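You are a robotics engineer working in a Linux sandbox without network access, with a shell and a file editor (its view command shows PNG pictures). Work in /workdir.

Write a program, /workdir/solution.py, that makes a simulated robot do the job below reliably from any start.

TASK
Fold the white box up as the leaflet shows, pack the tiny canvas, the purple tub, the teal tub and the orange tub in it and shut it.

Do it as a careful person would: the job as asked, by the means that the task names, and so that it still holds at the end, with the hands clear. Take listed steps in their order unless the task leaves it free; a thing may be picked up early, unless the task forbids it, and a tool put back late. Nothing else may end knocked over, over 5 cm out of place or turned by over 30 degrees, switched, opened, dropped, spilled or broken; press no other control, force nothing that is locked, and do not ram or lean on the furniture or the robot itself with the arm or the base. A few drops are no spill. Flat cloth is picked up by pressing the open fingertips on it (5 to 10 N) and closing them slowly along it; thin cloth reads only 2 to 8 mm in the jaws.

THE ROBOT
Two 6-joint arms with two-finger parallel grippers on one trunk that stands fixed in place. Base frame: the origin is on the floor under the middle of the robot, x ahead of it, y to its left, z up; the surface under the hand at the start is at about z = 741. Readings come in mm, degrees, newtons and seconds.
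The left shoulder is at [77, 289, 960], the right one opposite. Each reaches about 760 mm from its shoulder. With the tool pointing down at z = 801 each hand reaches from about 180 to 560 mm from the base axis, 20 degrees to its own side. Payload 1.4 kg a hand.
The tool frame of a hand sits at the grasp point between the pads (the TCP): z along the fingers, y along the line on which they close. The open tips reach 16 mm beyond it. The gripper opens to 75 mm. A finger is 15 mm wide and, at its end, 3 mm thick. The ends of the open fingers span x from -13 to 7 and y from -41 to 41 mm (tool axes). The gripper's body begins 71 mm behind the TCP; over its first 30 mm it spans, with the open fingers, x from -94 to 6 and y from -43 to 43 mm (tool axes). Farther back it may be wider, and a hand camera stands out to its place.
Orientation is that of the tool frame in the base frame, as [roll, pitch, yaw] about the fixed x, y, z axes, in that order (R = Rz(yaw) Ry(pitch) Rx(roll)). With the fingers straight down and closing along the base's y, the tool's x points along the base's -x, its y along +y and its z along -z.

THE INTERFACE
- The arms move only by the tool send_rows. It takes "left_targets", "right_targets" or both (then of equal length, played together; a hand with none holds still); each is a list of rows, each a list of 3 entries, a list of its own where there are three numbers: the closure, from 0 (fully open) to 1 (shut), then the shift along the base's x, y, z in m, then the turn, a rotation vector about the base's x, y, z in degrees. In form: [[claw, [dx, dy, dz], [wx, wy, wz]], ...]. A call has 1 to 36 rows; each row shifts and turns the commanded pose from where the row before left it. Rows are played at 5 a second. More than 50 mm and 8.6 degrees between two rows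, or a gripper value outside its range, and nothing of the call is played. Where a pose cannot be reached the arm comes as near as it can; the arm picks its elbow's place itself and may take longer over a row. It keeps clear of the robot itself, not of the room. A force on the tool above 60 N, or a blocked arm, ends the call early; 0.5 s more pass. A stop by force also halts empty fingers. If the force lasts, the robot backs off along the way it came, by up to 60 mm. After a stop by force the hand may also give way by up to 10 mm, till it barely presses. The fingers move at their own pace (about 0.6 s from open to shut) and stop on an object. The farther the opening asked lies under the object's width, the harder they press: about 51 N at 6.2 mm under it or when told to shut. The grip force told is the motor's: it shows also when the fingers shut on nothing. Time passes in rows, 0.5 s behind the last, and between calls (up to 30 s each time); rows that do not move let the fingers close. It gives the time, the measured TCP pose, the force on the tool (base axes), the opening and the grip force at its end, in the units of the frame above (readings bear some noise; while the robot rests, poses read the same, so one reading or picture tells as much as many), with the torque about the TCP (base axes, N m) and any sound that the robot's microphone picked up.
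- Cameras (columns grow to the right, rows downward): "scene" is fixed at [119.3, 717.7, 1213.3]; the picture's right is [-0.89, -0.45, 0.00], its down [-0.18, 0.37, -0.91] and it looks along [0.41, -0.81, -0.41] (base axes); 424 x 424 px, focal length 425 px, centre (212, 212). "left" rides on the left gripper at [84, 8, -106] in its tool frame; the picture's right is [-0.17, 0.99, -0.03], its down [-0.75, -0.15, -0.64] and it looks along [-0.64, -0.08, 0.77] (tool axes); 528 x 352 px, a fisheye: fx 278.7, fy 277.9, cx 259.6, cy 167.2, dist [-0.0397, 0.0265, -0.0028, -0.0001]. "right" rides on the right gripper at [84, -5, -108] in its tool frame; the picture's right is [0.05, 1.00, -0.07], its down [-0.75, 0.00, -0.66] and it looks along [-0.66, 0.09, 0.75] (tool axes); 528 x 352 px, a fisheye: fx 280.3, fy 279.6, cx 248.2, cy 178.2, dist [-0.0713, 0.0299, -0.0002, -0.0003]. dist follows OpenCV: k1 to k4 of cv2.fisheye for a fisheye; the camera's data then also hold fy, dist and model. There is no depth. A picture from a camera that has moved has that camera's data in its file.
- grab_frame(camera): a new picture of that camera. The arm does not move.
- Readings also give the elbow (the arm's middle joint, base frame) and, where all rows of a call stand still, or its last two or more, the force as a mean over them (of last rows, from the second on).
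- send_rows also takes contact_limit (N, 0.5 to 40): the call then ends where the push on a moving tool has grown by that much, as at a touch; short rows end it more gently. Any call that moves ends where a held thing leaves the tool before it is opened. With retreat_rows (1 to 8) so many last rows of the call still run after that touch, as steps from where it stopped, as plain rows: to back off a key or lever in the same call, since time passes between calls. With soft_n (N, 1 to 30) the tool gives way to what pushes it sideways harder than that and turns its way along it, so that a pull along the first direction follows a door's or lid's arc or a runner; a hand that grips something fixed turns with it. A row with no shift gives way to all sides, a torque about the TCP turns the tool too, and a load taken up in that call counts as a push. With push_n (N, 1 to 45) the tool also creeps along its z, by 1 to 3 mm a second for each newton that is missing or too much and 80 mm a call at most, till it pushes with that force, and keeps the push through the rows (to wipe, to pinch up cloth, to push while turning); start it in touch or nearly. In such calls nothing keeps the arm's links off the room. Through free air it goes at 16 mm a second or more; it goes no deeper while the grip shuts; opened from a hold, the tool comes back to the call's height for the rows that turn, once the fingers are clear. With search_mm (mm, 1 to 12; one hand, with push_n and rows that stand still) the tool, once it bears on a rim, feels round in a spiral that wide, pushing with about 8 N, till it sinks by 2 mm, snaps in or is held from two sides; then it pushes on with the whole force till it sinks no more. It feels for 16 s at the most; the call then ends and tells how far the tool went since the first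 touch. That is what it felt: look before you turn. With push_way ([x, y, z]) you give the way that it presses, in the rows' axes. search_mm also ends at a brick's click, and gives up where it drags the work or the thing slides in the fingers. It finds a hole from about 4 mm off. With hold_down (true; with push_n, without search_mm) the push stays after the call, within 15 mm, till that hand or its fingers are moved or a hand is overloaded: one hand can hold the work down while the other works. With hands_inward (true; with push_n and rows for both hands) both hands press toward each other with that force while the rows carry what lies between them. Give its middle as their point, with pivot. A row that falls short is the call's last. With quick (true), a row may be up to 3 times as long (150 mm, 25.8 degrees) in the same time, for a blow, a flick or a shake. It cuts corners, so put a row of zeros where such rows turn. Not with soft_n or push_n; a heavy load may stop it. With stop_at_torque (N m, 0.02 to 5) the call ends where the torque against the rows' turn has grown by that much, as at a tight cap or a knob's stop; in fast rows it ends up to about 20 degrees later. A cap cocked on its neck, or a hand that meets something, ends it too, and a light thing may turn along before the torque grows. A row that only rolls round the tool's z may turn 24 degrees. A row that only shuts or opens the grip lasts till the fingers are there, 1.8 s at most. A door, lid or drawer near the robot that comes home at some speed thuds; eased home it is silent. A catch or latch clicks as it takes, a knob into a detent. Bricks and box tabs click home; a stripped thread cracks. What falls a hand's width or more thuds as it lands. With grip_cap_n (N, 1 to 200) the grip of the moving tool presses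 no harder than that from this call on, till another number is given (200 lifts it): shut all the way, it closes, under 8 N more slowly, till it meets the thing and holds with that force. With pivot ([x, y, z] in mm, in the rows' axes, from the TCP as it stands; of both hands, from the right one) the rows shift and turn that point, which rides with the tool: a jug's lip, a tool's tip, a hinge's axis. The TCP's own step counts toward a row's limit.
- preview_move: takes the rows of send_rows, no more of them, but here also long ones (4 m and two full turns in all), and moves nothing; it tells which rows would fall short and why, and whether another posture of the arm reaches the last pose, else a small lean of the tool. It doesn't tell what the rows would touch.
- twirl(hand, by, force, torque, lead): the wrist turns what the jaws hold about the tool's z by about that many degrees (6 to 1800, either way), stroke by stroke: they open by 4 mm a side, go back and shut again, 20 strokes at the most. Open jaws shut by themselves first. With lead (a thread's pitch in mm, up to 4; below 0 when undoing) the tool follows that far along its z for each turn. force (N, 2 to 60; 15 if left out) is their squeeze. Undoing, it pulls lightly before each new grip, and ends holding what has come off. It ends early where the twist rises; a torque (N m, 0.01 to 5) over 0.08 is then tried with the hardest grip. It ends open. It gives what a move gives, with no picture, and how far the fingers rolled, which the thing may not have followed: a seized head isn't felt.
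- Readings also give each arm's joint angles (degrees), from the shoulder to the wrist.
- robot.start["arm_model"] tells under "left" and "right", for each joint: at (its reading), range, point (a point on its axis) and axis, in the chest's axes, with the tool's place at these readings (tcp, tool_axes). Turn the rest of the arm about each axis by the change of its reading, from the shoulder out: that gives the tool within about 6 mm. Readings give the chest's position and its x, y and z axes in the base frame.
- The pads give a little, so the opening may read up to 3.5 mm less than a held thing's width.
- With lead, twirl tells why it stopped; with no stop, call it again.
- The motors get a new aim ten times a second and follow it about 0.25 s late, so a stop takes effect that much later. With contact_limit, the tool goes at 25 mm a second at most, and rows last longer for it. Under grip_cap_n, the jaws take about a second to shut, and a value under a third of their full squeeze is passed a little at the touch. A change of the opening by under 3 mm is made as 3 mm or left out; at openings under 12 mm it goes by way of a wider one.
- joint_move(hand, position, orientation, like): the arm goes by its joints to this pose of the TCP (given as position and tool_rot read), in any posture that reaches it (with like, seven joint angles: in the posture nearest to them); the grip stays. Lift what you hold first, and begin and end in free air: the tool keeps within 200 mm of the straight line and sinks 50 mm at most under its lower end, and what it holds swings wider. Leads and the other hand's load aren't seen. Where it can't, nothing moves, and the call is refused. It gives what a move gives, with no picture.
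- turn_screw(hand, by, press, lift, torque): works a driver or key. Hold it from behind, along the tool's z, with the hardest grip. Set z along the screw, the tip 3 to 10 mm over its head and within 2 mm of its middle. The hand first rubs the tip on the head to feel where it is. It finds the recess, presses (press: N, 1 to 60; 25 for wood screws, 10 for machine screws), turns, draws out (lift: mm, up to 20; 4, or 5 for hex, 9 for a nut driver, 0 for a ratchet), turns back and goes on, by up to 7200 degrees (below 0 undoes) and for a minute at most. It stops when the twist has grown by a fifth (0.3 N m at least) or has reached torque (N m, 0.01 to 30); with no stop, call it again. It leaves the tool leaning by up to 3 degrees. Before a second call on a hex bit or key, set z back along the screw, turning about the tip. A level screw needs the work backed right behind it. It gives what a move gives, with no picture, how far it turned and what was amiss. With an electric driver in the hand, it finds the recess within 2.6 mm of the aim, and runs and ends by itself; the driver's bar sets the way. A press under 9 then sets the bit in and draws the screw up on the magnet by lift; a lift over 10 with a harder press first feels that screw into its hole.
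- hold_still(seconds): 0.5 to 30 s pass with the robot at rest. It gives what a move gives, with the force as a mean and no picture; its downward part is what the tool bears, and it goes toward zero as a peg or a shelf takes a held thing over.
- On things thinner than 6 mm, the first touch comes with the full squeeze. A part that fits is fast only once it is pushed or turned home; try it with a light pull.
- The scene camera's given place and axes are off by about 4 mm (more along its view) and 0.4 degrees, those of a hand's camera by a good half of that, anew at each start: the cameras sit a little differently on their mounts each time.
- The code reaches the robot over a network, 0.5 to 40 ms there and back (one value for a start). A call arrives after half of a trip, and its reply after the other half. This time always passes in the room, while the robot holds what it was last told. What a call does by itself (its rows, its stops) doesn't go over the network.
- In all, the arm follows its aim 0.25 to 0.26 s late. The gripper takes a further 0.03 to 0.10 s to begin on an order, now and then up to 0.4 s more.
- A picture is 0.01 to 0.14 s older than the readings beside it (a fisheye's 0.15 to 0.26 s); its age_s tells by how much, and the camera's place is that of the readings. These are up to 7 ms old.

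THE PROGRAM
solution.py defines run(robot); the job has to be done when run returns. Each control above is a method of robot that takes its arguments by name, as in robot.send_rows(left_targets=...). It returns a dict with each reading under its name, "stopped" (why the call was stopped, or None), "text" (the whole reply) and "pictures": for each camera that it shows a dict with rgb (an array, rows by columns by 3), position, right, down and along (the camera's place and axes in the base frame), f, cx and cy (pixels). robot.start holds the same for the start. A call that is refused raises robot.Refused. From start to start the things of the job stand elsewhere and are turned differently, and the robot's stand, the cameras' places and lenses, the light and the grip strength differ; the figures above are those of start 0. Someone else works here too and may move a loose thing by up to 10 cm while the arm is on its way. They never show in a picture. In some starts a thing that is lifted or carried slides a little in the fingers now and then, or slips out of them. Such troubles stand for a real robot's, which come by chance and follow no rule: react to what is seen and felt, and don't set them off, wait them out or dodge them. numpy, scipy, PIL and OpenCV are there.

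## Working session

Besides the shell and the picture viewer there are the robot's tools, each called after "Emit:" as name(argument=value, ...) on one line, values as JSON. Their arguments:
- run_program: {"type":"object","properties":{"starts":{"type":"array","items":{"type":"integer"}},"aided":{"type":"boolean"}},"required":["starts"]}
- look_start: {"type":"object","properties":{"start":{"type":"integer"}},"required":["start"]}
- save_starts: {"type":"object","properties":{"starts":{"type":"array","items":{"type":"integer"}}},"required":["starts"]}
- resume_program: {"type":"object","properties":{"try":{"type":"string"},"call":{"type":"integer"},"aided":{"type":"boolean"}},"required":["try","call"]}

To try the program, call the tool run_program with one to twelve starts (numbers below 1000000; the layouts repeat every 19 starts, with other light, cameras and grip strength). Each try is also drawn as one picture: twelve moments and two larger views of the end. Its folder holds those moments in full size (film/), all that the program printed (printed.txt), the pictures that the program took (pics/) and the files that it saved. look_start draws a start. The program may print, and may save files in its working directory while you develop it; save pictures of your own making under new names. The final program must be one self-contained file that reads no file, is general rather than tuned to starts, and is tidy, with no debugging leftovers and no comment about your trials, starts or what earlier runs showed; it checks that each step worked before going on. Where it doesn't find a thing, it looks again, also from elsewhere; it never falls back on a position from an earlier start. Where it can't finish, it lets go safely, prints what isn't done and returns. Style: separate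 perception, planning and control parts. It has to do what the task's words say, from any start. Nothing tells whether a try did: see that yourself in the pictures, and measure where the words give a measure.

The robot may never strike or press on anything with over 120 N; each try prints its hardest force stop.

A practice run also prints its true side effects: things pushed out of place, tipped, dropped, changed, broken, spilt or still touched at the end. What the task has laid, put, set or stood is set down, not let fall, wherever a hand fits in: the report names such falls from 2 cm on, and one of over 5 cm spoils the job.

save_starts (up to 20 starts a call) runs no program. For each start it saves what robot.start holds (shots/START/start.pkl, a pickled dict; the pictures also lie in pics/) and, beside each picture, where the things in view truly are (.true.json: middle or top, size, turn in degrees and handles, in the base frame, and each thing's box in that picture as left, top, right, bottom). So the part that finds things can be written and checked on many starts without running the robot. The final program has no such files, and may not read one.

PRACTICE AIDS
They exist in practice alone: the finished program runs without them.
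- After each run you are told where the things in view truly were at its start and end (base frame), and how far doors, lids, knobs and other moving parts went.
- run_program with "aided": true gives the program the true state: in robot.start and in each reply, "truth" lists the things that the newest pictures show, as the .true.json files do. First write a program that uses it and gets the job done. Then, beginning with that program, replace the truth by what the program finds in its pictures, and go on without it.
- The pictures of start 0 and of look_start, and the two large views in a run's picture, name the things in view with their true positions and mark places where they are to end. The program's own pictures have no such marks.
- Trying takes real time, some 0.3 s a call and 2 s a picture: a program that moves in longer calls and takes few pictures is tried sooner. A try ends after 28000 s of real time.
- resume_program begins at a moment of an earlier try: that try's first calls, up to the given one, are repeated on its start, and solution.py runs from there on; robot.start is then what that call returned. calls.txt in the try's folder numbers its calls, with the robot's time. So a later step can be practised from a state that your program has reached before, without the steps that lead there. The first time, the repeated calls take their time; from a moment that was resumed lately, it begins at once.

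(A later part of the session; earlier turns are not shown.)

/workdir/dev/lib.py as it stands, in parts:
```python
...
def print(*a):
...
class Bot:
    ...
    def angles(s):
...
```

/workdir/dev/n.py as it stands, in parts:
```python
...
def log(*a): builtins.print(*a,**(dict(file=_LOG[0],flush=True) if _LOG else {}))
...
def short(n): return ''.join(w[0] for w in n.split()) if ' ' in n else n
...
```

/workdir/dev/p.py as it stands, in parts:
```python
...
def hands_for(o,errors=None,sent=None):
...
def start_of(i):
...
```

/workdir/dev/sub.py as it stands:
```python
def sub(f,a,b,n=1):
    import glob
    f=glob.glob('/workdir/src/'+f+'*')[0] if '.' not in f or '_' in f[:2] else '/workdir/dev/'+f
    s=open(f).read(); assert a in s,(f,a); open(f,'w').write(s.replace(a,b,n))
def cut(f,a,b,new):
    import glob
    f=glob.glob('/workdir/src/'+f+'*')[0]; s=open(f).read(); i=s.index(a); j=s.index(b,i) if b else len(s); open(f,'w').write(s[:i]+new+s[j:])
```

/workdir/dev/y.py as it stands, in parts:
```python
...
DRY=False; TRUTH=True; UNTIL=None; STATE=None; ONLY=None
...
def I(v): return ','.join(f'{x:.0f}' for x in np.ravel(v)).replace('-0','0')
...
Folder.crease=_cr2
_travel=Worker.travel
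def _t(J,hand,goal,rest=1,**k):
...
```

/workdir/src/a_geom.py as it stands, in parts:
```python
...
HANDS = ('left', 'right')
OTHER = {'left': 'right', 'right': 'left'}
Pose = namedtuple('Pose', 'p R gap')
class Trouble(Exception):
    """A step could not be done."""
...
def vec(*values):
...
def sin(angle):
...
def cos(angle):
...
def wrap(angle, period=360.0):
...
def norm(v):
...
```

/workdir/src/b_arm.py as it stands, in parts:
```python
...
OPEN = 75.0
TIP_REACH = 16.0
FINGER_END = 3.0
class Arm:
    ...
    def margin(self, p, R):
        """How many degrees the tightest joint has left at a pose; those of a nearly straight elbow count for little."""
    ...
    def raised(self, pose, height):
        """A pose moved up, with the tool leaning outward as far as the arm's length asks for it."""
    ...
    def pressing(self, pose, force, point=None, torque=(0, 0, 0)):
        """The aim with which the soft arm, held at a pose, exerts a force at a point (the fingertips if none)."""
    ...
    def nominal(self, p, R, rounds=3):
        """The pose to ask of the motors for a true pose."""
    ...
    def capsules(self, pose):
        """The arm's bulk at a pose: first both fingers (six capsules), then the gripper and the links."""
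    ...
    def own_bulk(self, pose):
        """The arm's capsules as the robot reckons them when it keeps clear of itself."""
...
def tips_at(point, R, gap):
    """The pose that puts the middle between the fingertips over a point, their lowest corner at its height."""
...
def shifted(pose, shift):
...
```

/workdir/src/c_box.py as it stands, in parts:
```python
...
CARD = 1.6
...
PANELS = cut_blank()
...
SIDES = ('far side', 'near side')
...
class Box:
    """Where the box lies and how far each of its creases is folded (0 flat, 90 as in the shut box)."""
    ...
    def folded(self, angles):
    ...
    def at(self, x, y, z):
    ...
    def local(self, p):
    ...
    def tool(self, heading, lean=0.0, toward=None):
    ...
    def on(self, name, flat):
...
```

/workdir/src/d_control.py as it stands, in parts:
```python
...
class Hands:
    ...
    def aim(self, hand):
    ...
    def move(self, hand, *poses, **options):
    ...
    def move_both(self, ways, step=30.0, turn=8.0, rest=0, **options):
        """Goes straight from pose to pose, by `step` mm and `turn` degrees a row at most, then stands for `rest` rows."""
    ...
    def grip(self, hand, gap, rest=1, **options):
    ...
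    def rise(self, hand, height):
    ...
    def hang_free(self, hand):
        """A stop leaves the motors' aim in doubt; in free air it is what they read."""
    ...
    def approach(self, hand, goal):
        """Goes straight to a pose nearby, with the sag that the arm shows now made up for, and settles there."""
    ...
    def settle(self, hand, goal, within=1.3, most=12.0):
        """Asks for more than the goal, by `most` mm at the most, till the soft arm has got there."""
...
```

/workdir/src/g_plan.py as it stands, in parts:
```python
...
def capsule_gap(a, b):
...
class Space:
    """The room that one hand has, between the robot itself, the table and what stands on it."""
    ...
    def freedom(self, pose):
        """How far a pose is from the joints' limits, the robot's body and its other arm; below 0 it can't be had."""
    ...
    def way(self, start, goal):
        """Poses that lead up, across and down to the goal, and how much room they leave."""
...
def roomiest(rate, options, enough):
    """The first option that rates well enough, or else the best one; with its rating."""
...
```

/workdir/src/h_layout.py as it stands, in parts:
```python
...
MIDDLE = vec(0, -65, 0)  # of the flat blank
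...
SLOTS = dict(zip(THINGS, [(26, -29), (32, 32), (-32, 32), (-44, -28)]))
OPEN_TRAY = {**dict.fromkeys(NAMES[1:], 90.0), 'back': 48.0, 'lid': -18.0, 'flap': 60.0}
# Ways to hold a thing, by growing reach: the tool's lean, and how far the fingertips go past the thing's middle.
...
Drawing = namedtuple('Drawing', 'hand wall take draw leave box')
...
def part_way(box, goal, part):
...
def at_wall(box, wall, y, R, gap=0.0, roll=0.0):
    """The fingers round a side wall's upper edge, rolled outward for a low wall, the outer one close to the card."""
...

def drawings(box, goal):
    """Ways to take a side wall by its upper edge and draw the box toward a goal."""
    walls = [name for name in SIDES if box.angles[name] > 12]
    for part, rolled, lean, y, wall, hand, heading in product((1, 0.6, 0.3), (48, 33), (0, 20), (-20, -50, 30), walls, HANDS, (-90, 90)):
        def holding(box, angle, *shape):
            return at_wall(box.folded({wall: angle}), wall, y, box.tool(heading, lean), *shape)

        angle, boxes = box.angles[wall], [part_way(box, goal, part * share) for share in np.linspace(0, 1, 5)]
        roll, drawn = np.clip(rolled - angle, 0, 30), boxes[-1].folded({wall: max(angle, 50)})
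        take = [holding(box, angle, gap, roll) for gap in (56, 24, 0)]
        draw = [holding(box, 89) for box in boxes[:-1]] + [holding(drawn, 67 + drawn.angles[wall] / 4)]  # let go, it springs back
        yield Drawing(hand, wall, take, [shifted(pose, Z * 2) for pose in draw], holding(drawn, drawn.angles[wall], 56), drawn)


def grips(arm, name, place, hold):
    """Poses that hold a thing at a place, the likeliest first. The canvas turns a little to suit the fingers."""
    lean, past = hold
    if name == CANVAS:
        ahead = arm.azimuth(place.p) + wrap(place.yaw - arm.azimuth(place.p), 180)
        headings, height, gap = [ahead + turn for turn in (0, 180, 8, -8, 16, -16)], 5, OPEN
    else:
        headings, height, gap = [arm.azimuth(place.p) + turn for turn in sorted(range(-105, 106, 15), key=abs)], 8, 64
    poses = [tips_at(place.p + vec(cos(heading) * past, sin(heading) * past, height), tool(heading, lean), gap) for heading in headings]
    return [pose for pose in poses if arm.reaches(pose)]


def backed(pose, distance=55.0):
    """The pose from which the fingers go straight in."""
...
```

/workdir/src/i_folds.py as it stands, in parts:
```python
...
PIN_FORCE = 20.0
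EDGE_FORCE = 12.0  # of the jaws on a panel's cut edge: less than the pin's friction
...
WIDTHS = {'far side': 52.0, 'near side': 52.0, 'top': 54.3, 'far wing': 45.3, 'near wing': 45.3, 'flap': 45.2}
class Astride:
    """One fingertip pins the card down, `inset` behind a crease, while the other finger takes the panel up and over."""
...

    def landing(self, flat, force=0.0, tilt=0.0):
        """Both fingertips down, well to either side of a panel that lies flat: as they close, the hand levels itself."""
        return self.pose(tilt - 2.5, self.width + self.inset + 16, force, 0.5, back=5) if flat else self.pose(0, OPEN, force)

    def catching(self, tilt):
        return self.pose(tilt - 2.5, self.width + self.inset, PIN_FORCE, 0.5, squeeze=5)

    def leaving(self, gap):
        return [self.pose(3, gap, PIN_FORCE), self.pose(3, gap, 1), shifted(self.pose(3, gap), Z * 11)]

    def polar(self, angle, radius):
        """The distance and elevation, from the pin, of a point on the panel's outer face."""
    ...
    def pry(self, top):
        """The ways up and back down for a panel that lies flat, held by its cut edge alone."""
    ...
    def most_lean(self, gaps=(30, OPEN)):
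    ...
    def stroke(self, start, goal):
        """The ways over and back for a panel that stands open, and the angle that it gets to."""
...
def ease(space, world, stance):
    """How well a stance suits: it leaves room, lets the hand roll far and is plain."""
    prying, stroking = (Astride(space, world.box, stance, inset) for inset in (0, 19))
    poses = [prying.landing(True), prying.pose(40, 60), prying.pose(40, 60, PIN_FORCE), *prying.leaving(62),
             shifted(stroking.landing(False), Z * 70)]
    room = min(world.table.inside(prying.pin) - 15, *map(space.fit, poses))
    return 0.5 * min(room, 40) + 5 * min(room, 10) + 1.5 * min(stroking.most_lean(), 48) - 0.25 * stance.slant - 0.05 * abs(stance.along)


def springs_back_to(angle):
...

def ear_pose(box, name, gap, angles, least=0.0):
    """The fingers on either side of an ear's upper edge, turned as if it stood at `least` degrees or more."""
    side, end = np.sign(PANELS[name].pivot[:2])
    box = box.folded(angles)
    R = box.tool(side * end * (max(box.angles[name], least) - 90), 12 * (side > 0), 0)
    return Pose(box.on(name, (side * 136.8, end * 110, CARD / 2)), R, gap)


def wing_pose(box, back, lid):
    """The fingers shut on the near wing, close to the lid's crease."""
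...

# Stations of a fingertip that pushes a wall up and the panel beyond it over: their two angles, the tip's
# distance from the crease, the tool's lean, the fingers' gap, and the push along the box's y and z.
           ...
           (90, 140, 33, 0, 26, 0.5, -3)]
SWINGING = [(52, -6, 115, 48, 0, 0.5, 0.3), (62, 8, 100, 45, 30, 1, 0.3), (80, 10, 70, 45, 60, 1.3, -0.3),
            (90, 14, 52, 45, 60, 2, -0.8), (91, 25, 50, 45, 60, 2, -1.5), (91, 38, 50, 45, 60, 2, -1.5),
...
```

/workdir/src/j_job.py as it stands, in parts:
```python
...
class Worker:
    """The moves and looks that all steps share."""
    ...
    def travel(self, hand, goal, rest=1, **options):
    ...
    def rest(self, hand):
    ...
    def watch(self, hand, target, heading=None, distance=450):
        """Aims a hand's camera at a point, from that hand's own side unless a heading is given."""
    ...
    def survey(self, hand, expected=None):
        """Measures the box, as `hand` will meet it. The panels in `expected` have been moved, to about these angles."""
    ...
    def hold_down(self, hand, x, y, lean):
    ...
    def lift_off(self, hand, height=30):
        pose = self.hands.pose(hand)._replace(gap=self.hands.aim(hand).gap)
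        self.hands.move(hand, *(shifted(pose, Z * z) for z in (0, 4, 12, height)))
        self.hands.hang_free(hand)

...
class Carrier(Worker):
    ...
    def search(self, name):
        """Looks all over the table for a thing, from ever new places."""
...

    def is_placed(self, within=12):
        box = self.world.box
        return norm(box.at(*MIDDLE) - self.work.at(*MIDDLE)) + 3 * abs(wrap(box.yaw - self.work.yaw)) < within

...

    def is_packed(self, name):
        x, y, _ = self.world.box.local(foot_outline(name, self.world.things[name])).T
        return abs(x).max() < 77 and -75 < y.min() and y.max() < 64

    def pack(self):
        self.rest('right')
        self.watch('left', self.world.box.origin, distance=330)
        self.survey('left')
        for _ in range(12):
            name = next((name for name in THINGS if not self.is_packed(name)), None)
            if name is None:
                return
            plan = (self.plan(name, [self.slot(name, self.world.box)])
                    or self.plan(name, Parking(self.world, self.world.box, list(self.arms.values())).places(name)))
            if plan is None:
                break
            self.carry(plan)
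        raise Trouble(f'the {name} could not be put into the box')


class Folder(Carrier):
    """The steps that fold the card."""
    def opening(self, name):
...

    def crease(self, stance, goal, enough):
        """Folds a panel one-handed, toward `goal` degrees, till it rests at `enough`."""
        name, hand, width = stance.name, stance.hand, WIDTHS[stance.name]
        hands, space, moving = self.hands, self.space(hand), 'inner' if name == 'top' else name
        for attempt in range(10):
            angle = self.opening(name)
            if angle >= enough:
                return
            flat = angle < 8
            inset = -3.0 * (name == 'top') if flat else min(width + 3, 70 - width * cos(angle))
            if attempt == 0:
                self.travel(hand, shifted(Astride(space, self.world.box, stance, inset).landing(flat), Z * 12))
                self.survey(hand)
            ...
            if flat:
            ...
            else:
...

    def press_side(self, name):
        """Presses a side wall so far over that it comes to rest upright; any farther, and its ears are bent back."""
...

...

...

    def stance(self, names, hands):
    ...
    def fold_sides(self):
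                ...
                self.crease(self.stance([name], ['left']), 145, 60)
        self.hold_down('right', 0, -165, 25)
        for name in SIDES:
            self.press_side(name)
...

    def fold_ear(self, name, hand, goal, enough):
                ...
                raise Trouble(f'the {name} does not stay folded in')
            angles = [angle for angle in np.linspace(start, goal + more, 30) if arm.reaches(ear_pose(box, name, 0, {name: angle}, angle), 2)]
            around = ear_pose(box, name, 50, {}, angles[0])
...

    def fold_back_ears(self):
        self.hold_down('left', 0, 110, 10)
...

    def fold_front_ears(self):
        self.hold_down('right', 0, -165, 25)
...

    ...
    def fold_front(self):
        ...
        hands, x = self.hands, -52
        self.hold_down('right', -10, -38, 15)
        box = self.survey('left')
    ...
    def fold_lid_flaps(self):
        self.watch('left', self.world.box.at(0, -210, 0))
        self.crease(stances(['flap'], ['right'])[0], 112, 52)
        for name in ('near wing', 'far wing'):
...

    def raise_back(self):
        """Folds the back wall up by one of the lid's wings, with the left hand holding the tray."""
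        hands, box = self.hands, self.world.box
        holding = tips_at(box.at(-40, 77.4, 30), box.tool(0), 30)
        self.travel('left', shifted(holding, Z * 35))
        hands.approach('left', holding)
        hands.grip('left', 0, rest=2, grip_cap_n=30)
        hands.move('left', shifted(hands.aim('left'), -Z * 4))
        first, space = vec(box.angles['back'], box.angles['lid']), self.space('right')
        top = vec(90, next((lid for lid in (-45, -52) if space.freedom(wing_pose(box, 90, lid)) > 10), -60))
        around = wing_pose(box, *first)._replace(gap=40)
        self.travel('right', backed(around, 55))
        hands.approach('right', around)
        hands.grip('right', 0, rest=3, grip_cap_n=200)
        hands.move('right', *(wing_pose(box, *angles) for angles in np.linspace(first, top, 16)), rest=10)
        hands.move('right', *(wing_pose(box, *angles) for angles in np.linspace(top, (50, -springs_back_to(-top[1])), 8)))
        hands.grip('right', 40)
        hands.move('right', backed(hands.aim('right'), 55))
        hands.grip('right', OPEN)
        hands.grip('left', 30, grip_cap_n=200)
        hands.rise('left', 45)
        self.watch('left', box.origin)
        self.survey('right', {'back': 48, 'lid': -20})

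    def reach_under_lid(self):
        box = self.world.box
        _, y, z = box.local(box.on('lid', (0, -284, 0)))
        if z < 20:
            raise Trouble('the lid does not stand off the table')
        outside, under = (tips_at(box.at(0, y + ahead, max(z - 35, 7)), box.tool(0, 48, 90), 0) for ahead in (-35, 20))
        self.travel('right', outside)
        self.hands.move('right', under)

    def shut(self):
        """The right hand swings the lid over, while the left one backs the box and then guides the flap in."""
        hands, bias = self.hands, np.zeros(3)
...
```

```bash
cd /workdir/dev; cat tc | head -12; ./tc 65 7 84 93; echo; ./tc 65 9 57 66; echo; ./tc 65 9 87 96
```

```text
#!/bin/bash
awk -v a=$3 -v b=$4 '{n=substr($2,2)+0; if(n>=a&&n<=b&&$3~/crease/){$1="";$3="";$4="";$NF="";print}}' ../runs/$(printf %03d $1)_start$2/trace.txt | sed -E 's/ +/ /g' | uniq
 k84 -38.0,131.5,0.9 -38.5,201.8,-1.1 g67.3/67 f0 F0,-2,29 
 k84 -37.8,132.8,0.7 -38.1,197.5,-1.0 g61.7/46 f15 F1,2,28 
 k84 -34.7,134.6,2.8 -34.8,177.0,35.1 g50.3/52 f0 F-1,5,17 
 k84 -36.6,123.9,11.9 -36.7,198.2,15.6 g71.3/72 f0 F1,0,-2 
 k87 -39.5,129.7,2.8 -39.9,199.3,-1.8 g66.8/67 f0 F0,-1,31 
 k87 -39.3,143.5,0.7 -39.3,194.9,-1.2 g48.4/46 f13 F0,2,29 
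 k87 -35.5,145.2,3.3 -35.1,181.1,31.4 g42.6/44 f0 F-1,7,16 
 k87 -34.8,132.5,12.0 -34.9,197.0,15.4 g61.6/61 f0 F3,-1,0 
 k90 -37.6,126.0,1.0 -37.5,196.1,-0.6 g67.1/67 f0 F1,6,26 
 k90 -37.5,126.6,0.9 -37.7,189.2,-0.8 g59.6/46 f19 F1,4,25 
 k90 -35.5,129.0,2.4 -35.5,177.1,38.5 g57.1/51 f9 F0,3,23 
 k90 -34.3,122.3,13.1 -34.4,195.2,16.3 g70.0/70 f0 F0,0,-2 

 k57 78.0,48.9,-2.1 148.6,49.1,-5.3 g67.7/68 f0 F-1,0,26 
 k57 86.7,49.1,-2.4 138.5,48.8,-4.7 g48.8/47 f11 F1,0,25 
 k57 84.5,48.4,-1.0 110.4,48.1,36.1 g42.2/44 f0 F6,1,20 
 k57 40.2,-241.6,181.6 -37.7,-242.2,181.7 g74.9/75 f0 F1,1,-1 
 k57 84.5,48.4,-1.0 110.4,48.1,36.1 g42.2/44 f0 F6,1,20 
 k57 76.2,48.5,7.1 140.9,47.8,7.6 g61.7/62 f0 F4,-2,-2 
 k60 77.6,48.9,1.6 147.7,50.0,-4.2 g67.3/68 f0 F-1,0,27 
 k60 95.7,49.1,-2.1 145.6,49.6,-4.2 g46.9/47 f1 F-1,0,24 
 k60 85.3,46.2,0.0 110.9,46.4,37.3 g42.2/44 f0 F4,1,19 
 k60 83.1,47.6,12.1 148.0,48.2,15.3 g62.0/62 f0 F0,0,-1 
 k63 76.0,45.8,-2.3 146.7,46.1,-3.8 g67.7/68 f0 F4,-2,24 
 k63 76.2,46.4,-2.0 134.9,46.9,-4.2 g55.8/47 f20 F3,-1,24 
 k63 80.4,44.9,0.7 108.8,45.3,42.5 g47.5/46 f7 F4,0,17 
 k63 80.4,46.3,12.8 149.0,46.5,16.4 g65.7/66 f0 F4,-2,-1 
 k66 60.1,47.0,-0.4 137.7,47.9,-1.0 g74.6/75 f0 F2,-1,25 
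 k66 61.2,47.0,0.3 91.9,47.1,39.7 g46.9/49 f0 F4,-1,18 
 k66 60.9,45.9,11.3 138.7,46.5,15.5 g74.9/75 f0 F-1,0,0 

 k87 -36.0,131.6,0.5 -37.2,201.8,-1.6 g67.3/67 f0 F1,-3,24 
 k87 -36.9,137.3,0.4 -37.4,191.0,-1.4 g50.8/46 f3 F2,0,24 
 k87 -35.9,139.4,2.1 -36.4,178.1,30.4 g44.9/44 f0 F1,3,18 
 k87 -36.0,133.8,12.5 -36.8,198.1,15.7 g61.4/61 f0 F1,0,-1 
 k90 -38.5,130.7,2.4 -39.8,200.3,-2.2 g66.7/67 f0 F1,-4,27 
 k90 -38.1,143.8,0.4 -38.8,193.7,-1.6 g46.9/46 f5 F2,0,26 
 k90 -35.1,144.8,3.2 -35.3,180.8,31.2 g42.6/44 f0 F2,4,14 
 k90 -35.4,134.9,12.0 -35.9,198.9,15.8 g61.1/61 f0 F0,0,-1 
 k93 -36.1,127.0,0.5 -36.9,196.6,-1.3 g66.7/67 f0 F0,4,22 
 k93 -36.3,127.6,0.4 -37.1,188.0,-1.3 g57.4/46 f20 F2,2,24 
 k93 -35.6,134.8,2.6 -36.0,177.8,35.5 g51.2/49 f7 F-2,4,18 
 k93 -35.4,127.8,12.1 -36.2,198.0,16.3 g67.3/67 f0 F1,0,-1 
```

```bash
cd /workdir/dev; cat > /tmp/a.py <<'E'
import re,glob
for d in sorted(glob.glob('/workdir/runs/06[45]*')):
    try: L=[l for l in open(d+'/trace.txt') if ' crease:' in l]
    except: continue
    R=[]
    for l in L:
        m=re.search(r' ([lr]) (\S+) (\S+) g([\d.]+)/(\d+) f(\d+) F(\S+)',l)
        if m: R.append((m[1],np.array(eval(m[2])),np.array(eval(m[3])),float(m[4]),int(m[5]),int(m[6]),eval(m[7])))
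    o=[]
    for a,b in zip(R,R[1:]):
        if a[4]-b[4] in (20,21,22) and a[6][2]>10 and abs(b[1][2]-b[2][2])<9:
            c=np.array([0,-208 if a[1][1]<-140 else 0]); i=1 if norm(a[1][:2]-c)<norm(a[2][:2]-c) else 2
            p=a[i]; nm='top' if p[1]>110 else 'flap' if p[1]<-265 else 'fn'[int(p[0]<0)]+('w' if p[1]<-140 else 's')
            o.append(f"{nm}{a[0]} {norm(b[i]-a[i]):.0f}/{b[3]-b[4]:.0f}/f{b[5]}")
    print(d[14:],*o,sep=' | ')
E
./py < /tmp/a.py
```

```text
064_start0
064_start11
064_start2
064_start4
065_start1 | fsl 5/7/f21
065_start15 | nsr 6/8/f18
065_start2 | nsl 5/5/f20 | fsl 9/2/f13 | topl 6/5/f8
065_start7 | fsr 4/8/f21 | nsl 5/6/f21 | topl 1/16/f15 | topl 14/2/f13 | topl 1/14/f19
065_start9 | nsr 13/5/f12 | fsl 9/2/f11 | fsl 18/-0/f1 | fsl 1/9/f20 | topl 6/5/f3 | topl 13/1/f5 | topl 1/11/f20 | flapr 3/8/f20 | nwr 0/10/f21 | fwr 3/8/f21
```

```bash
cd /workdir/dev; ./py <<'E'
d,T=start_of(0); H=hands_for(d)
for bx in (365,385,400):
  box=Box((bx,65,741),0,{**OPEN_TRAY,'back':0,'lid':0})
  for nm,hold in (('p-40',tips_at(box.at(-40,77.4,30),box.tool(0),0)),('p-60',tips_at(box.at(-60,77.4,30),box.tool(0),0)),('p-60 l20',tips_at(box.at(-60,77.4,30),box.tool(0,20,180),0)),('p-60 l-20',tips_at(box.at(-60,77.4,30),box.tool(0,25,0),0)),('hd',tips_at(box.at(-60,45,2),box.tool(0,15,-90),0))):
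    H.sent['left']=Pose(*H.arms['left'].nominal(hold.p,hold.R),0); S=Space(H,'right',np.zeros((0,3)),741); S.other=H.arms['left'].own_bulk(hold); o=[]
    for slope in (30,38,45,55):
        P=wing_pose(box,92,slope-92); P=S.arm.pressing(P,Y*5); C=S.arm.capsules(P); o.append(f"{capsule_gap(C,S.other):.0f},{S.arm.margin(P.p,P.R):.0f}")
    print(bx,nm,*o,'leftmargin',round(H.arms['left'].margin(hold.p,hold.R)))
E
```

```text
365 p-40 6,44 -13,34 -25,25 -31,11 leftmargin 51
365 p-60 -3,44 -27,34 -43,25 -47,11 leftmargin 53
365 p-60 l20 34,44 19,34 13,25 -14,11 leftmargin 30
365 p-60 l-20 -22,44 -54,34 -53,25 -55,11 leftmargin 33
365 hd 15,44 -16,34 -38,25 -56,11 leftmargin 51
385 p-40 7,42 -13,32 -27,23 -33,9 leftmargin 49
385 p-60 -2,42 -26,32 -43,23 -48,9 leftmargin 51
385 p-60 l20 33,42 16,32 9,23 -13,9 leftmargin 27
385 p-60 l-20 -18,42 -51,32 -56,23 -55,9 leftmargin 37
385 hd 16,42 -15,32 -38,23 -58,9 leftmargin 56
400 p-40 8,41 -13,31 -27,22 -34,7 leftmargin 47
400 p-60 -1,41 -26,31 -43,22 -49,7 leftmargin 50
400 p-60 l20 32,41 14,31 6,22 -13,7 leftmargin 24
400 p-60 l-20 -16,41 -49,31 -57,22 -56,7 leftmargin 39
400 hd 17,41 -14,31 -37,22 -59,7 leftmargin 60
```

```bash
cd /workdir/dev; cat > /tmp/e.py <<'E'
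from sub import *
# pry: directed levelling
cut('i','    def landing(self','    def leaving(','''    def landing(self, flat, force=0.0, tilt=0.0):
        """Both fingertips down, well to either side of a panel that lies flat: as they close, the hand levels itself."""
        return self.pose(tilt, self.width + self.inset + 16, force, 0.5, back=5) if flat else self.pose(0, OPEN, force)

    def catching(self, tilt):
        return self.pose(tilt, self.width + self.inset, PIN_FORCE, 0.5, squeeze=8)

    def pin_slip(self, pose):
        return (pose.p + pose.R[:, 2] * TIP_REACH - self.pin) @ self.outward - pose.gap / 2 - FINGER_END

''')
cut('j','    def crease(self','    def press_side(','''    def land(self, astride, flat, tilt=0.0):
        hand = astride.stance.hand
        self.hands.approach(hand, shifted(astride.landing(flat, 0, tilt), Z * 6))
        self.hands.move(hand, shifted(self.hands.aim(hand), -Z * 7), astride.landing(flat, PIN_FORCE, tilt), step=5, rest=1)

    def catch(self, astride, tilt):
        """Closes the jaws on a flat panel's cut edge, and gives their gap. The hand is tilted till it is the outer tip that slides."""
        hands, hand = self.hands, astride.stance.hand
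        for change in (1.6, 1.4, 1.2, 1.0, 0.8, 0):
            self.land(astride, True, tilt)
            hands.move(hand, astride.catching(tilt), step=2, rest=5, grip_cap_n=2 * EDGE_FORCE)
            pose = hands.pose(hand)
            if pose.gap > astride.width + astride.inset - 1.5:
                return pose.gap
            tilt += change if astride.pin_slip(pose) > -1 else -change
            self.lift_off(hand, 12)
        raise Trouble(f'the edge of the {astride.stance.name} could not be caught')

    def crease(self, stance, goal, enough):
        """Folds a panel one-handed, toward `goal` degrees, till it rests at `enough`."""
        name, hand, width = stance.name, stance.hand, WIDTHS[stance.name]
        hands, space, moving = self.hands, self.space(hand), 'inner' if name == 'top' else name
        for attempt in range(8):
            angle = self.opening(name)
            if angle >= enough:
                return
            flat = angle < 8
            inset = -3.0 * (name == 'top') if flat else min(width + 3, 70 - width * cos(angle))
            if attempt == 0:
                self.travel(hand, shifted(Astride(space, self.world.box, stance, inset).landing(flat), Z * 12))
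                self.survey(hand)
            astride = Astride(space, self.world.box, stance, inset)
            if flat:
                gap = self.catch(astride, (-1.5, -0.3, -2.7)[attempt % 3])
                reached = 40 if name == 'top' else max(astride.most_lean([width]), 40)
                over, back = Astride(space, self.world.box, stance, max(gap - width, inset)).pry(reached)
            else:
                self.land(astride, False)
                over, back, reached = astride.stroke(angle, goal)
            # A quick roll would lift the pin.
            hands.move(hand, over[0], *over, turn=2.5, rest=10 if reached > 150 else 1, grip_cap_n=EDGE_FORCE)
            hands.move(hand, *back, turn=5, grip_cap_n=200)
            hands.hang_free(hand)
            self.survey(hand, {moving: springs_back_to(reached - 8)})
        raise Trouble(f'the {name} does not stay folded')

''')
sub('j',"pose = self.hands.pose(hand)._replace(gap=self.hands.aim(hand).gap)\n        self.hands.move(hand, *(shifted(pose, Z * z) for z in (0, 4, 12, height)))",
 "pose = self.hands.pose(hand)._replace(gap=self.hands.aim(hand).gap)\n        self.hands.move(hand, *(shifted(pose, Z * z) for z in (0, 4, 12, height)), grip_cap_n=200)")
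# ears
sub('i',"R = box.tool(side * end * (max(box.angles[name], least) - 90), 12 * (side > 0), 0)","R = box.tool(side * end * (max(box.angles[name], least) - 90))")
sub('i',"def ear_pose(box, name,","def ear_pose(arm, box, name,")
sub('i',"return Pose(box.on(name, (side * 136.8, end * 110, CARD / 2)), R, gap)","return arm.raised(Pose(box.on(name, (side * 136.8, end * 110, CARD / 2)), R, gap), 0)")
sub('j',"ear_pose(box,","ear_pose(arm, box,",9)
# drawing
cut('h','def drawings(','def grips(','''def drawings(box, goal):
    """Ways to take a side wall by its upper edge and draw the box toward a goal."""
    walls = [name for name in SIDES if box.angles[name] > 12]
    for part, (rolled, out), lean, y, wall, hand, heading in product(
            (1, 0.6, 0.3), ((48, 32), (33, 32), (48, 16), (33, 16)), (0, 20), (-20, -50, 30), walls, HANDS, (-90, 90)):
        def holding(box, angle, *shape):
            return at_wall(box.folded({wall: angle}), wall, y, box.tool(heading, lean), *shape)

        angle, boxes = box.angles[wall], [part_way(box, goal, part * share) for share in np.linspace(0, 1, 5)]
        roll, drawn = np.clip(rolled - angle, 0, 30), boxes[-1].folded({wall: max(angle, 48)})
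        take = [holding(box, angle, gap, roll) for gap in (56, 24, 0)]
        out = np.clip(85 - drawn.angles[wall], 0, out)  # a wall let go upright springs back and kicks the box away
        draw = [holding(box, 89) for box in boxes] + [holding(drawn, 89 - out, 0, out)]
        yield Drawing(hand, wall, take, [shifted(pose, Z * 2) for pose in draw], holding(drawn, drawn.angles[wall], 56, out), drawn)


''')
cut('j','    def is_placed(','    def is_packed(','''    def misplacement(self):
        box = self.world.box
        return norm(box.origin - self.work.origin) + 2.5 * abs(wrap(box.yaw - self.work.yaw))

    def draw_box(self, within=24):
        """Draws the box to its work place by a side wall."""
        hands = self.hands
        for attempt in range(6):
            if self.misplacement() < within + 4 * attempt:
                return
            spaces = {hand: self.space(hand, alone=True) for hand in HANDS}
            (hand, wall, take, draw, leave, drawn), _ = roomiest(
                lambda way: min(spaces[way.hand].freedom(shifted(pose, Z * z)) for pose in [*way.take, *way.draw, way.leave] for z in (0, 35)),
                drawings(self.world.box, self.work), 12)
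            self.rest(OTHER[hand])
            self.travel(hand, backed(take[0], 35))
            hands.approach(hand, take[0])
            extra = hands.aim(hand).p - take[0].p
            hands.move(hand, *(shifted(pose, extra) for pose in take), step=8, rest=2, grip_cap_n=200)
            hands.move(hand, *draw, step=15, rest=1)
            hands.settle(hand, draw[-1], within=2)
            hands.move(hand, leave, step=8, rest=1)
            hands.move(hand, backed(leave, 35))
            hands.grip(hand, OPEN)
            self.world.box = drawn
            self.watch(OTHER[hand], drawn.origin)
            self.survey(hand, {wall: drawn.angles[wall]})
        raise Trouble('the box could not be drawn to its work place')

    def take_stock(self):
        """Looks the box over from both sides, and draws it back if the work has shifted it."""
        for _ in range(2):
            for hand in HANDS:
                self.watch(hand, self.world.box.at(*MIDDLE))
            self.survey('left')
            if self.misplacement() < 22:
                return
            self.draw_box(16)

''')
sub('j',"""        self.rest('right')
        self.watch('left', self.world.box.origin, distance=330)
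        self.survey('left')
""","        self.take_stock()\n")
sub('j',"        self.hold_down('right', 0, -165, 25)\n        for name in SIDES","        self.take_stock()\n        self.hold_down('right', 0, -165, 25)\n        for name in SIDES")
for f in ('fold_back_ears','fold_front_ears'): sub('j',f"    def {f}(self):\n",f"    def {f}(self):\n        self.take_stock()\n")
sub('j',"        self.hold_down('right', -10, -38, 15)","        self.take_stock()\n        self.hold_down('right', -10, -38, 15)")
sub('j',"        self.watch('left', self.world.box.at(0, -210, 0))\n","        self.take_stock()\n        self.watch('left', self.world.box.at(0, -210, 0))\n")
cut('j','    def raise_back(','    def shut(','''    def raise_back(self):
        """Folds the back wall up by one of the lid's wings, with the left hand holding the tray."""
        self.take_stock()
        hands, box, (left, right) = self.hands, self.world.box, self.arms.values()
        holding = tips_at(box.at(-60, 77.4, 30), box.tool(0, 22, 180), 30)
        self.travel('left', shifted(holding, Z * 35))
        hands.approach('left', holding)
        hands.grip('left', 0, rest=2, grip_cap_n=30)
        holding = shifted(hands.aim('left'), -Z * 4)
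        around = wing_pose(box, box.angles['back'], box.angles['lid'])._replace(gap=40)
        self.travel('right', backed(around, 55))
        hands.approach('right', around)
        hands.grip('right', 0, rest=3, grip_cap_n=200)
        for back, lid, force in RAISING:
            push, crease = box.R @ vec(0, sin(back), cos(back) - 0.3) * force, box.folded({'back': back}).on('back', (-83, -131.7, 0))
            hands.move_both({'left': [left.pressing(holding, -push * [1, 1, 0])], 'right': [right.pressing(wing_pose(box, back, lid), push, crease)]},
                            step=10, turn=4, rest=10 * (back > 90))
        hands.grip('right', 40)
        hands.move('right', backed(hands.aim('right'), 55))
        hands.grip('right', OPEN)
        hands.grip('left', 30)
        hands.rise('left', 45)
        self.watch('left', box.origin)
        self.survey('right', {'back': 35, 'lid': -3})

    def reach_under_lid(self):
        box = self.world.box
        _, y, z = box.local(box.on('lid', (0, -284, 0)))
        if z < 20:
            raise Trouble('the lid does not stand off the table')
        outside, under = (tips_at(box.at(0, y + ahead, max(0.75 * z - 15, 6)), box.tool(0, 48, 90), 0) for ahead in (-35, 25))
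        self.travel('right', outside)
        self.hands.move('right', under)

''')
cut('i','SWINGING = ','TUCKING','''# A fingertip does not slide toward a crease: the lid is bent first, and then taken anew close to the back wall.
SWINGING = [(45, 8, 122, 48, 0, 0.4, 0.3), (60, 18, 124, 48, 0, 0.5, 0.1), (75, 30, 126, 48, 0, 0.6, -0.1),
            (88, 44, 128, 48, 0, 0.6, -0.5), (65, 30, 128, 48, 0, 0, 0), (40, 15, 125, 48, 0, 0, 0), (30, 5, 90, 48, 0, 0, 0),
            (35, 8, 48, 48, 40, 0, 0), (60, 26, 48, 45, 60, 1, 0), (80, 40, 49, 45, 60, 1.5, -1), (91, 52, 50, 45, 60, 1.5, -2)]
''')
sub('i',"# Stations of a fingertip","# The angles of the back wall and the lid while a wing leads them, and the force on the crease between them.\nRAISING = [(25, -12, 1.5), (50, -25, 3), (72, -38, 4.5), (92, -52, 6), (70, -30, 2.5), (45, -5, 0), (24, 16, -1.5), (33, 0, 0)]\n# Stations of a fingertip")
sub('h',"'back': 48.0, 'lid': -18.0","'back': 35.0, 'lid': -3.0")
E
python3 - < /tmp/e.py; cat dr; ./dr | sed -E 's/\| (purp|teal|tiny|oran|\*|@)[^|]*//g' | cut -c1-330
```

```text
#!/bin/bash
export OMP_NUM_THREADS=1; ./mk y.py; python3 dry3.py "[0,1,2,4,5,7]" > /tmp/a.txt 2>&1 & python3 dry3.py "[9,10,13,15,16,17]" > /tmp/b.txt 2>&1; wait; cat /tmp/a.txt /tmp/b.txt | sed 's/ off 0,0,-\?[0-9] e0,0//g'
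0 | calls | 59 | work 395,65,741 box 419,14,741 | ERR #59 k0 Trouble('the left hand cannot reach [529.  25. 757.]') fold_first_side:1704 _cr2:1983 crease:1654 catch:1630 land:1623 approach:457 move:428 move_both:432 motor_poses:478
1 | calls | 71 | work 370,65,750 box 263,86,750 | ERR #71 k0 Trouble('the edge of the far side could not be caught') fold_first_side:1704 _cr2:1983 crease:1654 catch:1637
2 | calls | 49 | work 385,65,749 box 409,265,749 | ERR #49 k0 Trouble('the edge of the far side could not be caught') fold_first_side:1704 _cr2:1983 crease:1654 catch:1637
4 | calls | 73 | work 380,65,741 box 393,187,741 | ERR #73 k0 Trouble('the edge of the near side could not be caught') fold_first_side:1704 _cr2:1983 crease:1654 catch:1637
5 | calls | 61 | work 380,65,733 box 395,99,733 | ERR #61 k0 Trouble('the edge of the far side could not be caught') fold_first_side:1704 _cr2:1983 crease:1654 catch:1637
7 | calls | 62 | work 380,65,742 box 257,-149,742 | ERR #62 k0 Trouble('the edge of the far side could not be caught') fold_first_side:1704 _cr2:1983 crease:1654 catch:1637
9 | calls | 50 | work 395,65,745 box 419,12,745 | ERR #50 k0 Trouble('the right hand cannot reach [528. -16. 760.]') fold_first_side:1704 _cr2:1983 crease:1654 catch:1630 land:1623 approach:457 move:428 move_both:432 motor_poses:478
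10 | calls | 57 | work 395,65,733 box 406,57,733 | ERR #57 k0 Trouble('the left hand cannot reach [528.  76. 755.]') fold_first_side:1704 _cr2:1983 crease:1654 catch:1630 land:1623 approach:457 move:428 move_both:432 motor_poses:478
13 | calls | 74 | work 380,65,737 box 336,-132,737 | ERR #74 k0 Trouble('the edge of the far side could not be caught') fold_first_side:1704 _cr2:1983 crease:1654 catch:1637
15 | calls | 87 | work 395,65,743 box 472,23,743 | ERR #87 k0 Trouble('the edge of the near side could not be caught') fold_first_side:1704 _cr2:1983 crease:1654 catch:1637
16 | calls | 73 | work 370,65,743 box 272,103,743 | ERR #73 k0 Trouble('the edge of the far side could not be caught') fold_first_side:1704 _cr2:1983 crease:1654 catch:1637
17 | calls | 62 | work 380,65,737 box 394,122,737 | ERR #62 k0 Trouble('the edge of the far side could not be caught') fold_first_side:1704 _cr2:1983 crease:1654 catch:1637
```

```bash
cd /workdir/dev; cat > /tmp/e.py <<'E'
from sub import *
sub('i',"poses = [prying.landing(True), prying.pose(40, 60)","poses = [shifted(prying.landing(True, 0, -4), Z * 10), prying.pose(40, 60)")
sub('y.py',"_travel=Worker.travel","""_catch=Folder.catch
def _ca(J,A,tilt):
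    if DRY: J.land(A,True,tilt); J.hands.move(A.stance.hand,A.catching(tilt)); return A.width+A.inset+3
    n=J.robot.n; g=_catch(J,A,tilt)
    if J.robot.n-n>7: log(f'  catch{J.robot.n-n}')
    return g
Folder.catch=_ca
_travel=Worker.travel""")
E
python3 - < /tmp/e.py; sed -i 's#^export OMP#export OMP#; s#//g.$#//g'"'"' | sed -E '"'"'s/\\| (purp|teal|tiny|oran|\\*|@)[^|]*//g'"'"' | cut -c1-330#' dr; ./dr
```

```text
0 | calls | 61 | work 395,65,741 box 419,14,741 | from 505,-230,939 joint,other,body,obst 9,453,256,99 1,454,248,99 -10,459,230,99 -22,464,205,99 | to 530,-11,811 joint,other,body,obst -3,264,131,16 -3,256,139,44 -3,251,147,73 -3,250,155,99 | ERR #61 k0 Trouble('there is no free way for the right hand') draw_box:1572 _t:1994 tra
1 | calls | 334 | work 370,65,750 box 263,86,750 | END #334 t0 real 18
2 | calls | 58 | work 385,65,749 box 409,265,749 | ERR #58 k0 Trouble('the left hand cannot reach [498. 129. 825.]') draw_box:1579 move:428 move_both:432 motor_poses:478
call 66 arm gap 99 body 2 [258.9  92.7 820.2] [ 340.8 -380.2  910.6] []
call 67 arm gap 99 body 2 [258.9  92.7 820.2] [ 380.3 -181.5  937.4] ['watch', '_t', 'travel', 'move', 'move_both']
call 68 arm gap 99 body 2 [258.9  92.7 820.2] [ 340.8 -380.2  910.6] ['rest', '_t', 'travel', 'move', 'move_both']
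4 | calls | 337 | work 380,65,741 box 393,187,741 | END #337 t0 real 16
5 | calls | 327 | work 380,65,733 box 395,99,733 | END #327 t0 real 15
7 | calls | 347 | work 380,65,742 box 257,-149,742 | END #347 t0 real 19
9 | calls | 325 | work 395,65,745 box 419,12,745 | END #325 t0 real 13
10 | calls | 337 | work 395,65,733 box 406,57,733 | END #337 t0 real 14
13 | calls | 351 | work 380,65,737 box 336,-132,737 | END #351 t0 real 19
15 | calls | 347 | work 395,65,743 box 472,23,743 | END #347 t0 real 16
16 | calls | 341 | work 370,65,743 box 272,103,743 | END #341 t0 real 21
17 | calls | 330 | work 380,65,737 box 394,122,737 | END #330 t0 real 14
```

```bash
cd /workdir/dev; cat > /tmp/e.py <<'E'
from sub import *
sub('j',"lambda way: min(spaces[way.hand].freedom(shifted(pose, Z * z)) for pose in [*way.take, *way.draw, way.leave] for z in (0, 35)),",
"lambda way: min(map(spaces[way.hand].freedom, [backed(way.take[0]), *way.take, *way.draw, way.leave, backed(way.leave)])),")
sub('h',"(48, 16), (33, 16))","(48, 16), (33, 16), (33, 0))")
sub('y.py',"_travel=Worker.travel","""_room=roomiest
def roomiest(rate,options,enough):
    b=_room(rate,options,enough)
    if isinstance(b[0],Drawing): w=b[0]; log('  draw',w.hand[0],short(w.wall),I(w.box.origin[:2]),'lean',I([np.degrees(np.arccos(-p.R[2,2])) for p in (w.take[0],w.draw[0],w.leave)]),f'room{b[1]:.0f}')
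    return b
_travel=Worker.travel""")
E
python3 - < /tmp/e.py; ./dr
```

```text
0 | calls | 335 | work 395,65,741 box 419,14,741 | draw l fs 395,65 lean 20,20,20 room33 | END #335 t0 real 16
1 | calls | 334 | work 370,65,750 box 263,86,750 | draw l fs 370,65 lean 6,0,0 room35 | END #334 t0 real 18
2 | calls | 313 | work 385,65,749 box 409,265,749 | draw l fs 385,65 lean 0,0,0 room85 | END #313 t0 real 17
4 | calls | 337 | work 380,65,741 box 393,187,741 | draw l ns 380,65 lean 11,0,16 room35 | END #337 t0 real 17
5 | calls | 327 | work 380,65,733 box 395,99,733 | draw l fs 380,65 lean 0,0,0 room22 | END #327 t0 real 14
7 | calls | 338 | work 380,65,742 box 257,-149,742 | draw r fs 380,65 lean 24,20,20 room36 | END #338 t0 real 16
9 | calls | 325 | work 395,65,745 box 419,12,745 | draw l ns 395,65 lean 14,0,32 room18 | END #325 t0 real 12
10 | calls | 337 | work 395,65,733 box 406,57,733 | draw l ns 395,65 lean 18,0,32 room14 | END #337 t0 real 14
13 | calls | 342 | work 380,65,737 box 336,-132,737 | draw r fs 380,65 lean 20,20,20 room40 | END #342 t0 real 17
15 | calls | 347 | work 395,65,743 box 472,23,743 | draw l ns 395,65 lean 25,0,32 room17 | END #347 t0 real 16
16 | calls | 341 | work 370,65,743 box 272,103,743 | draw l fs 370,65 lean 7,0,0 room41 | END #341 t0 real 20
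17 | calls | 330 | work 380,65,737 box 394,122,737 | draw l fs 380,65 lean 0,0,0 room19 | END #330 t0 real 14
```

```bash
cd /workdir/dev; cat > /tmp/e.py <<'E'
from sub import *
cut('h',"        out = np.clip(85 -","        yield Drawing","""        out = np.clip(85 - drawn.angles[wall], 0, out)
        kick = 0.65 * max(80 - drawn.angles[wall] - out, 0) * drawn.R @ PANELS[wall].outward  # of a wall that springs back when let go
        draw = [holding(box, 89) for box in boxes[:-1]] + [shifted(holding(drawn, 89 - out, 0, out), kick)]
""")
E
python3 - < /tmp/e.py; ./mk y.py
```

```text
(no output)
```

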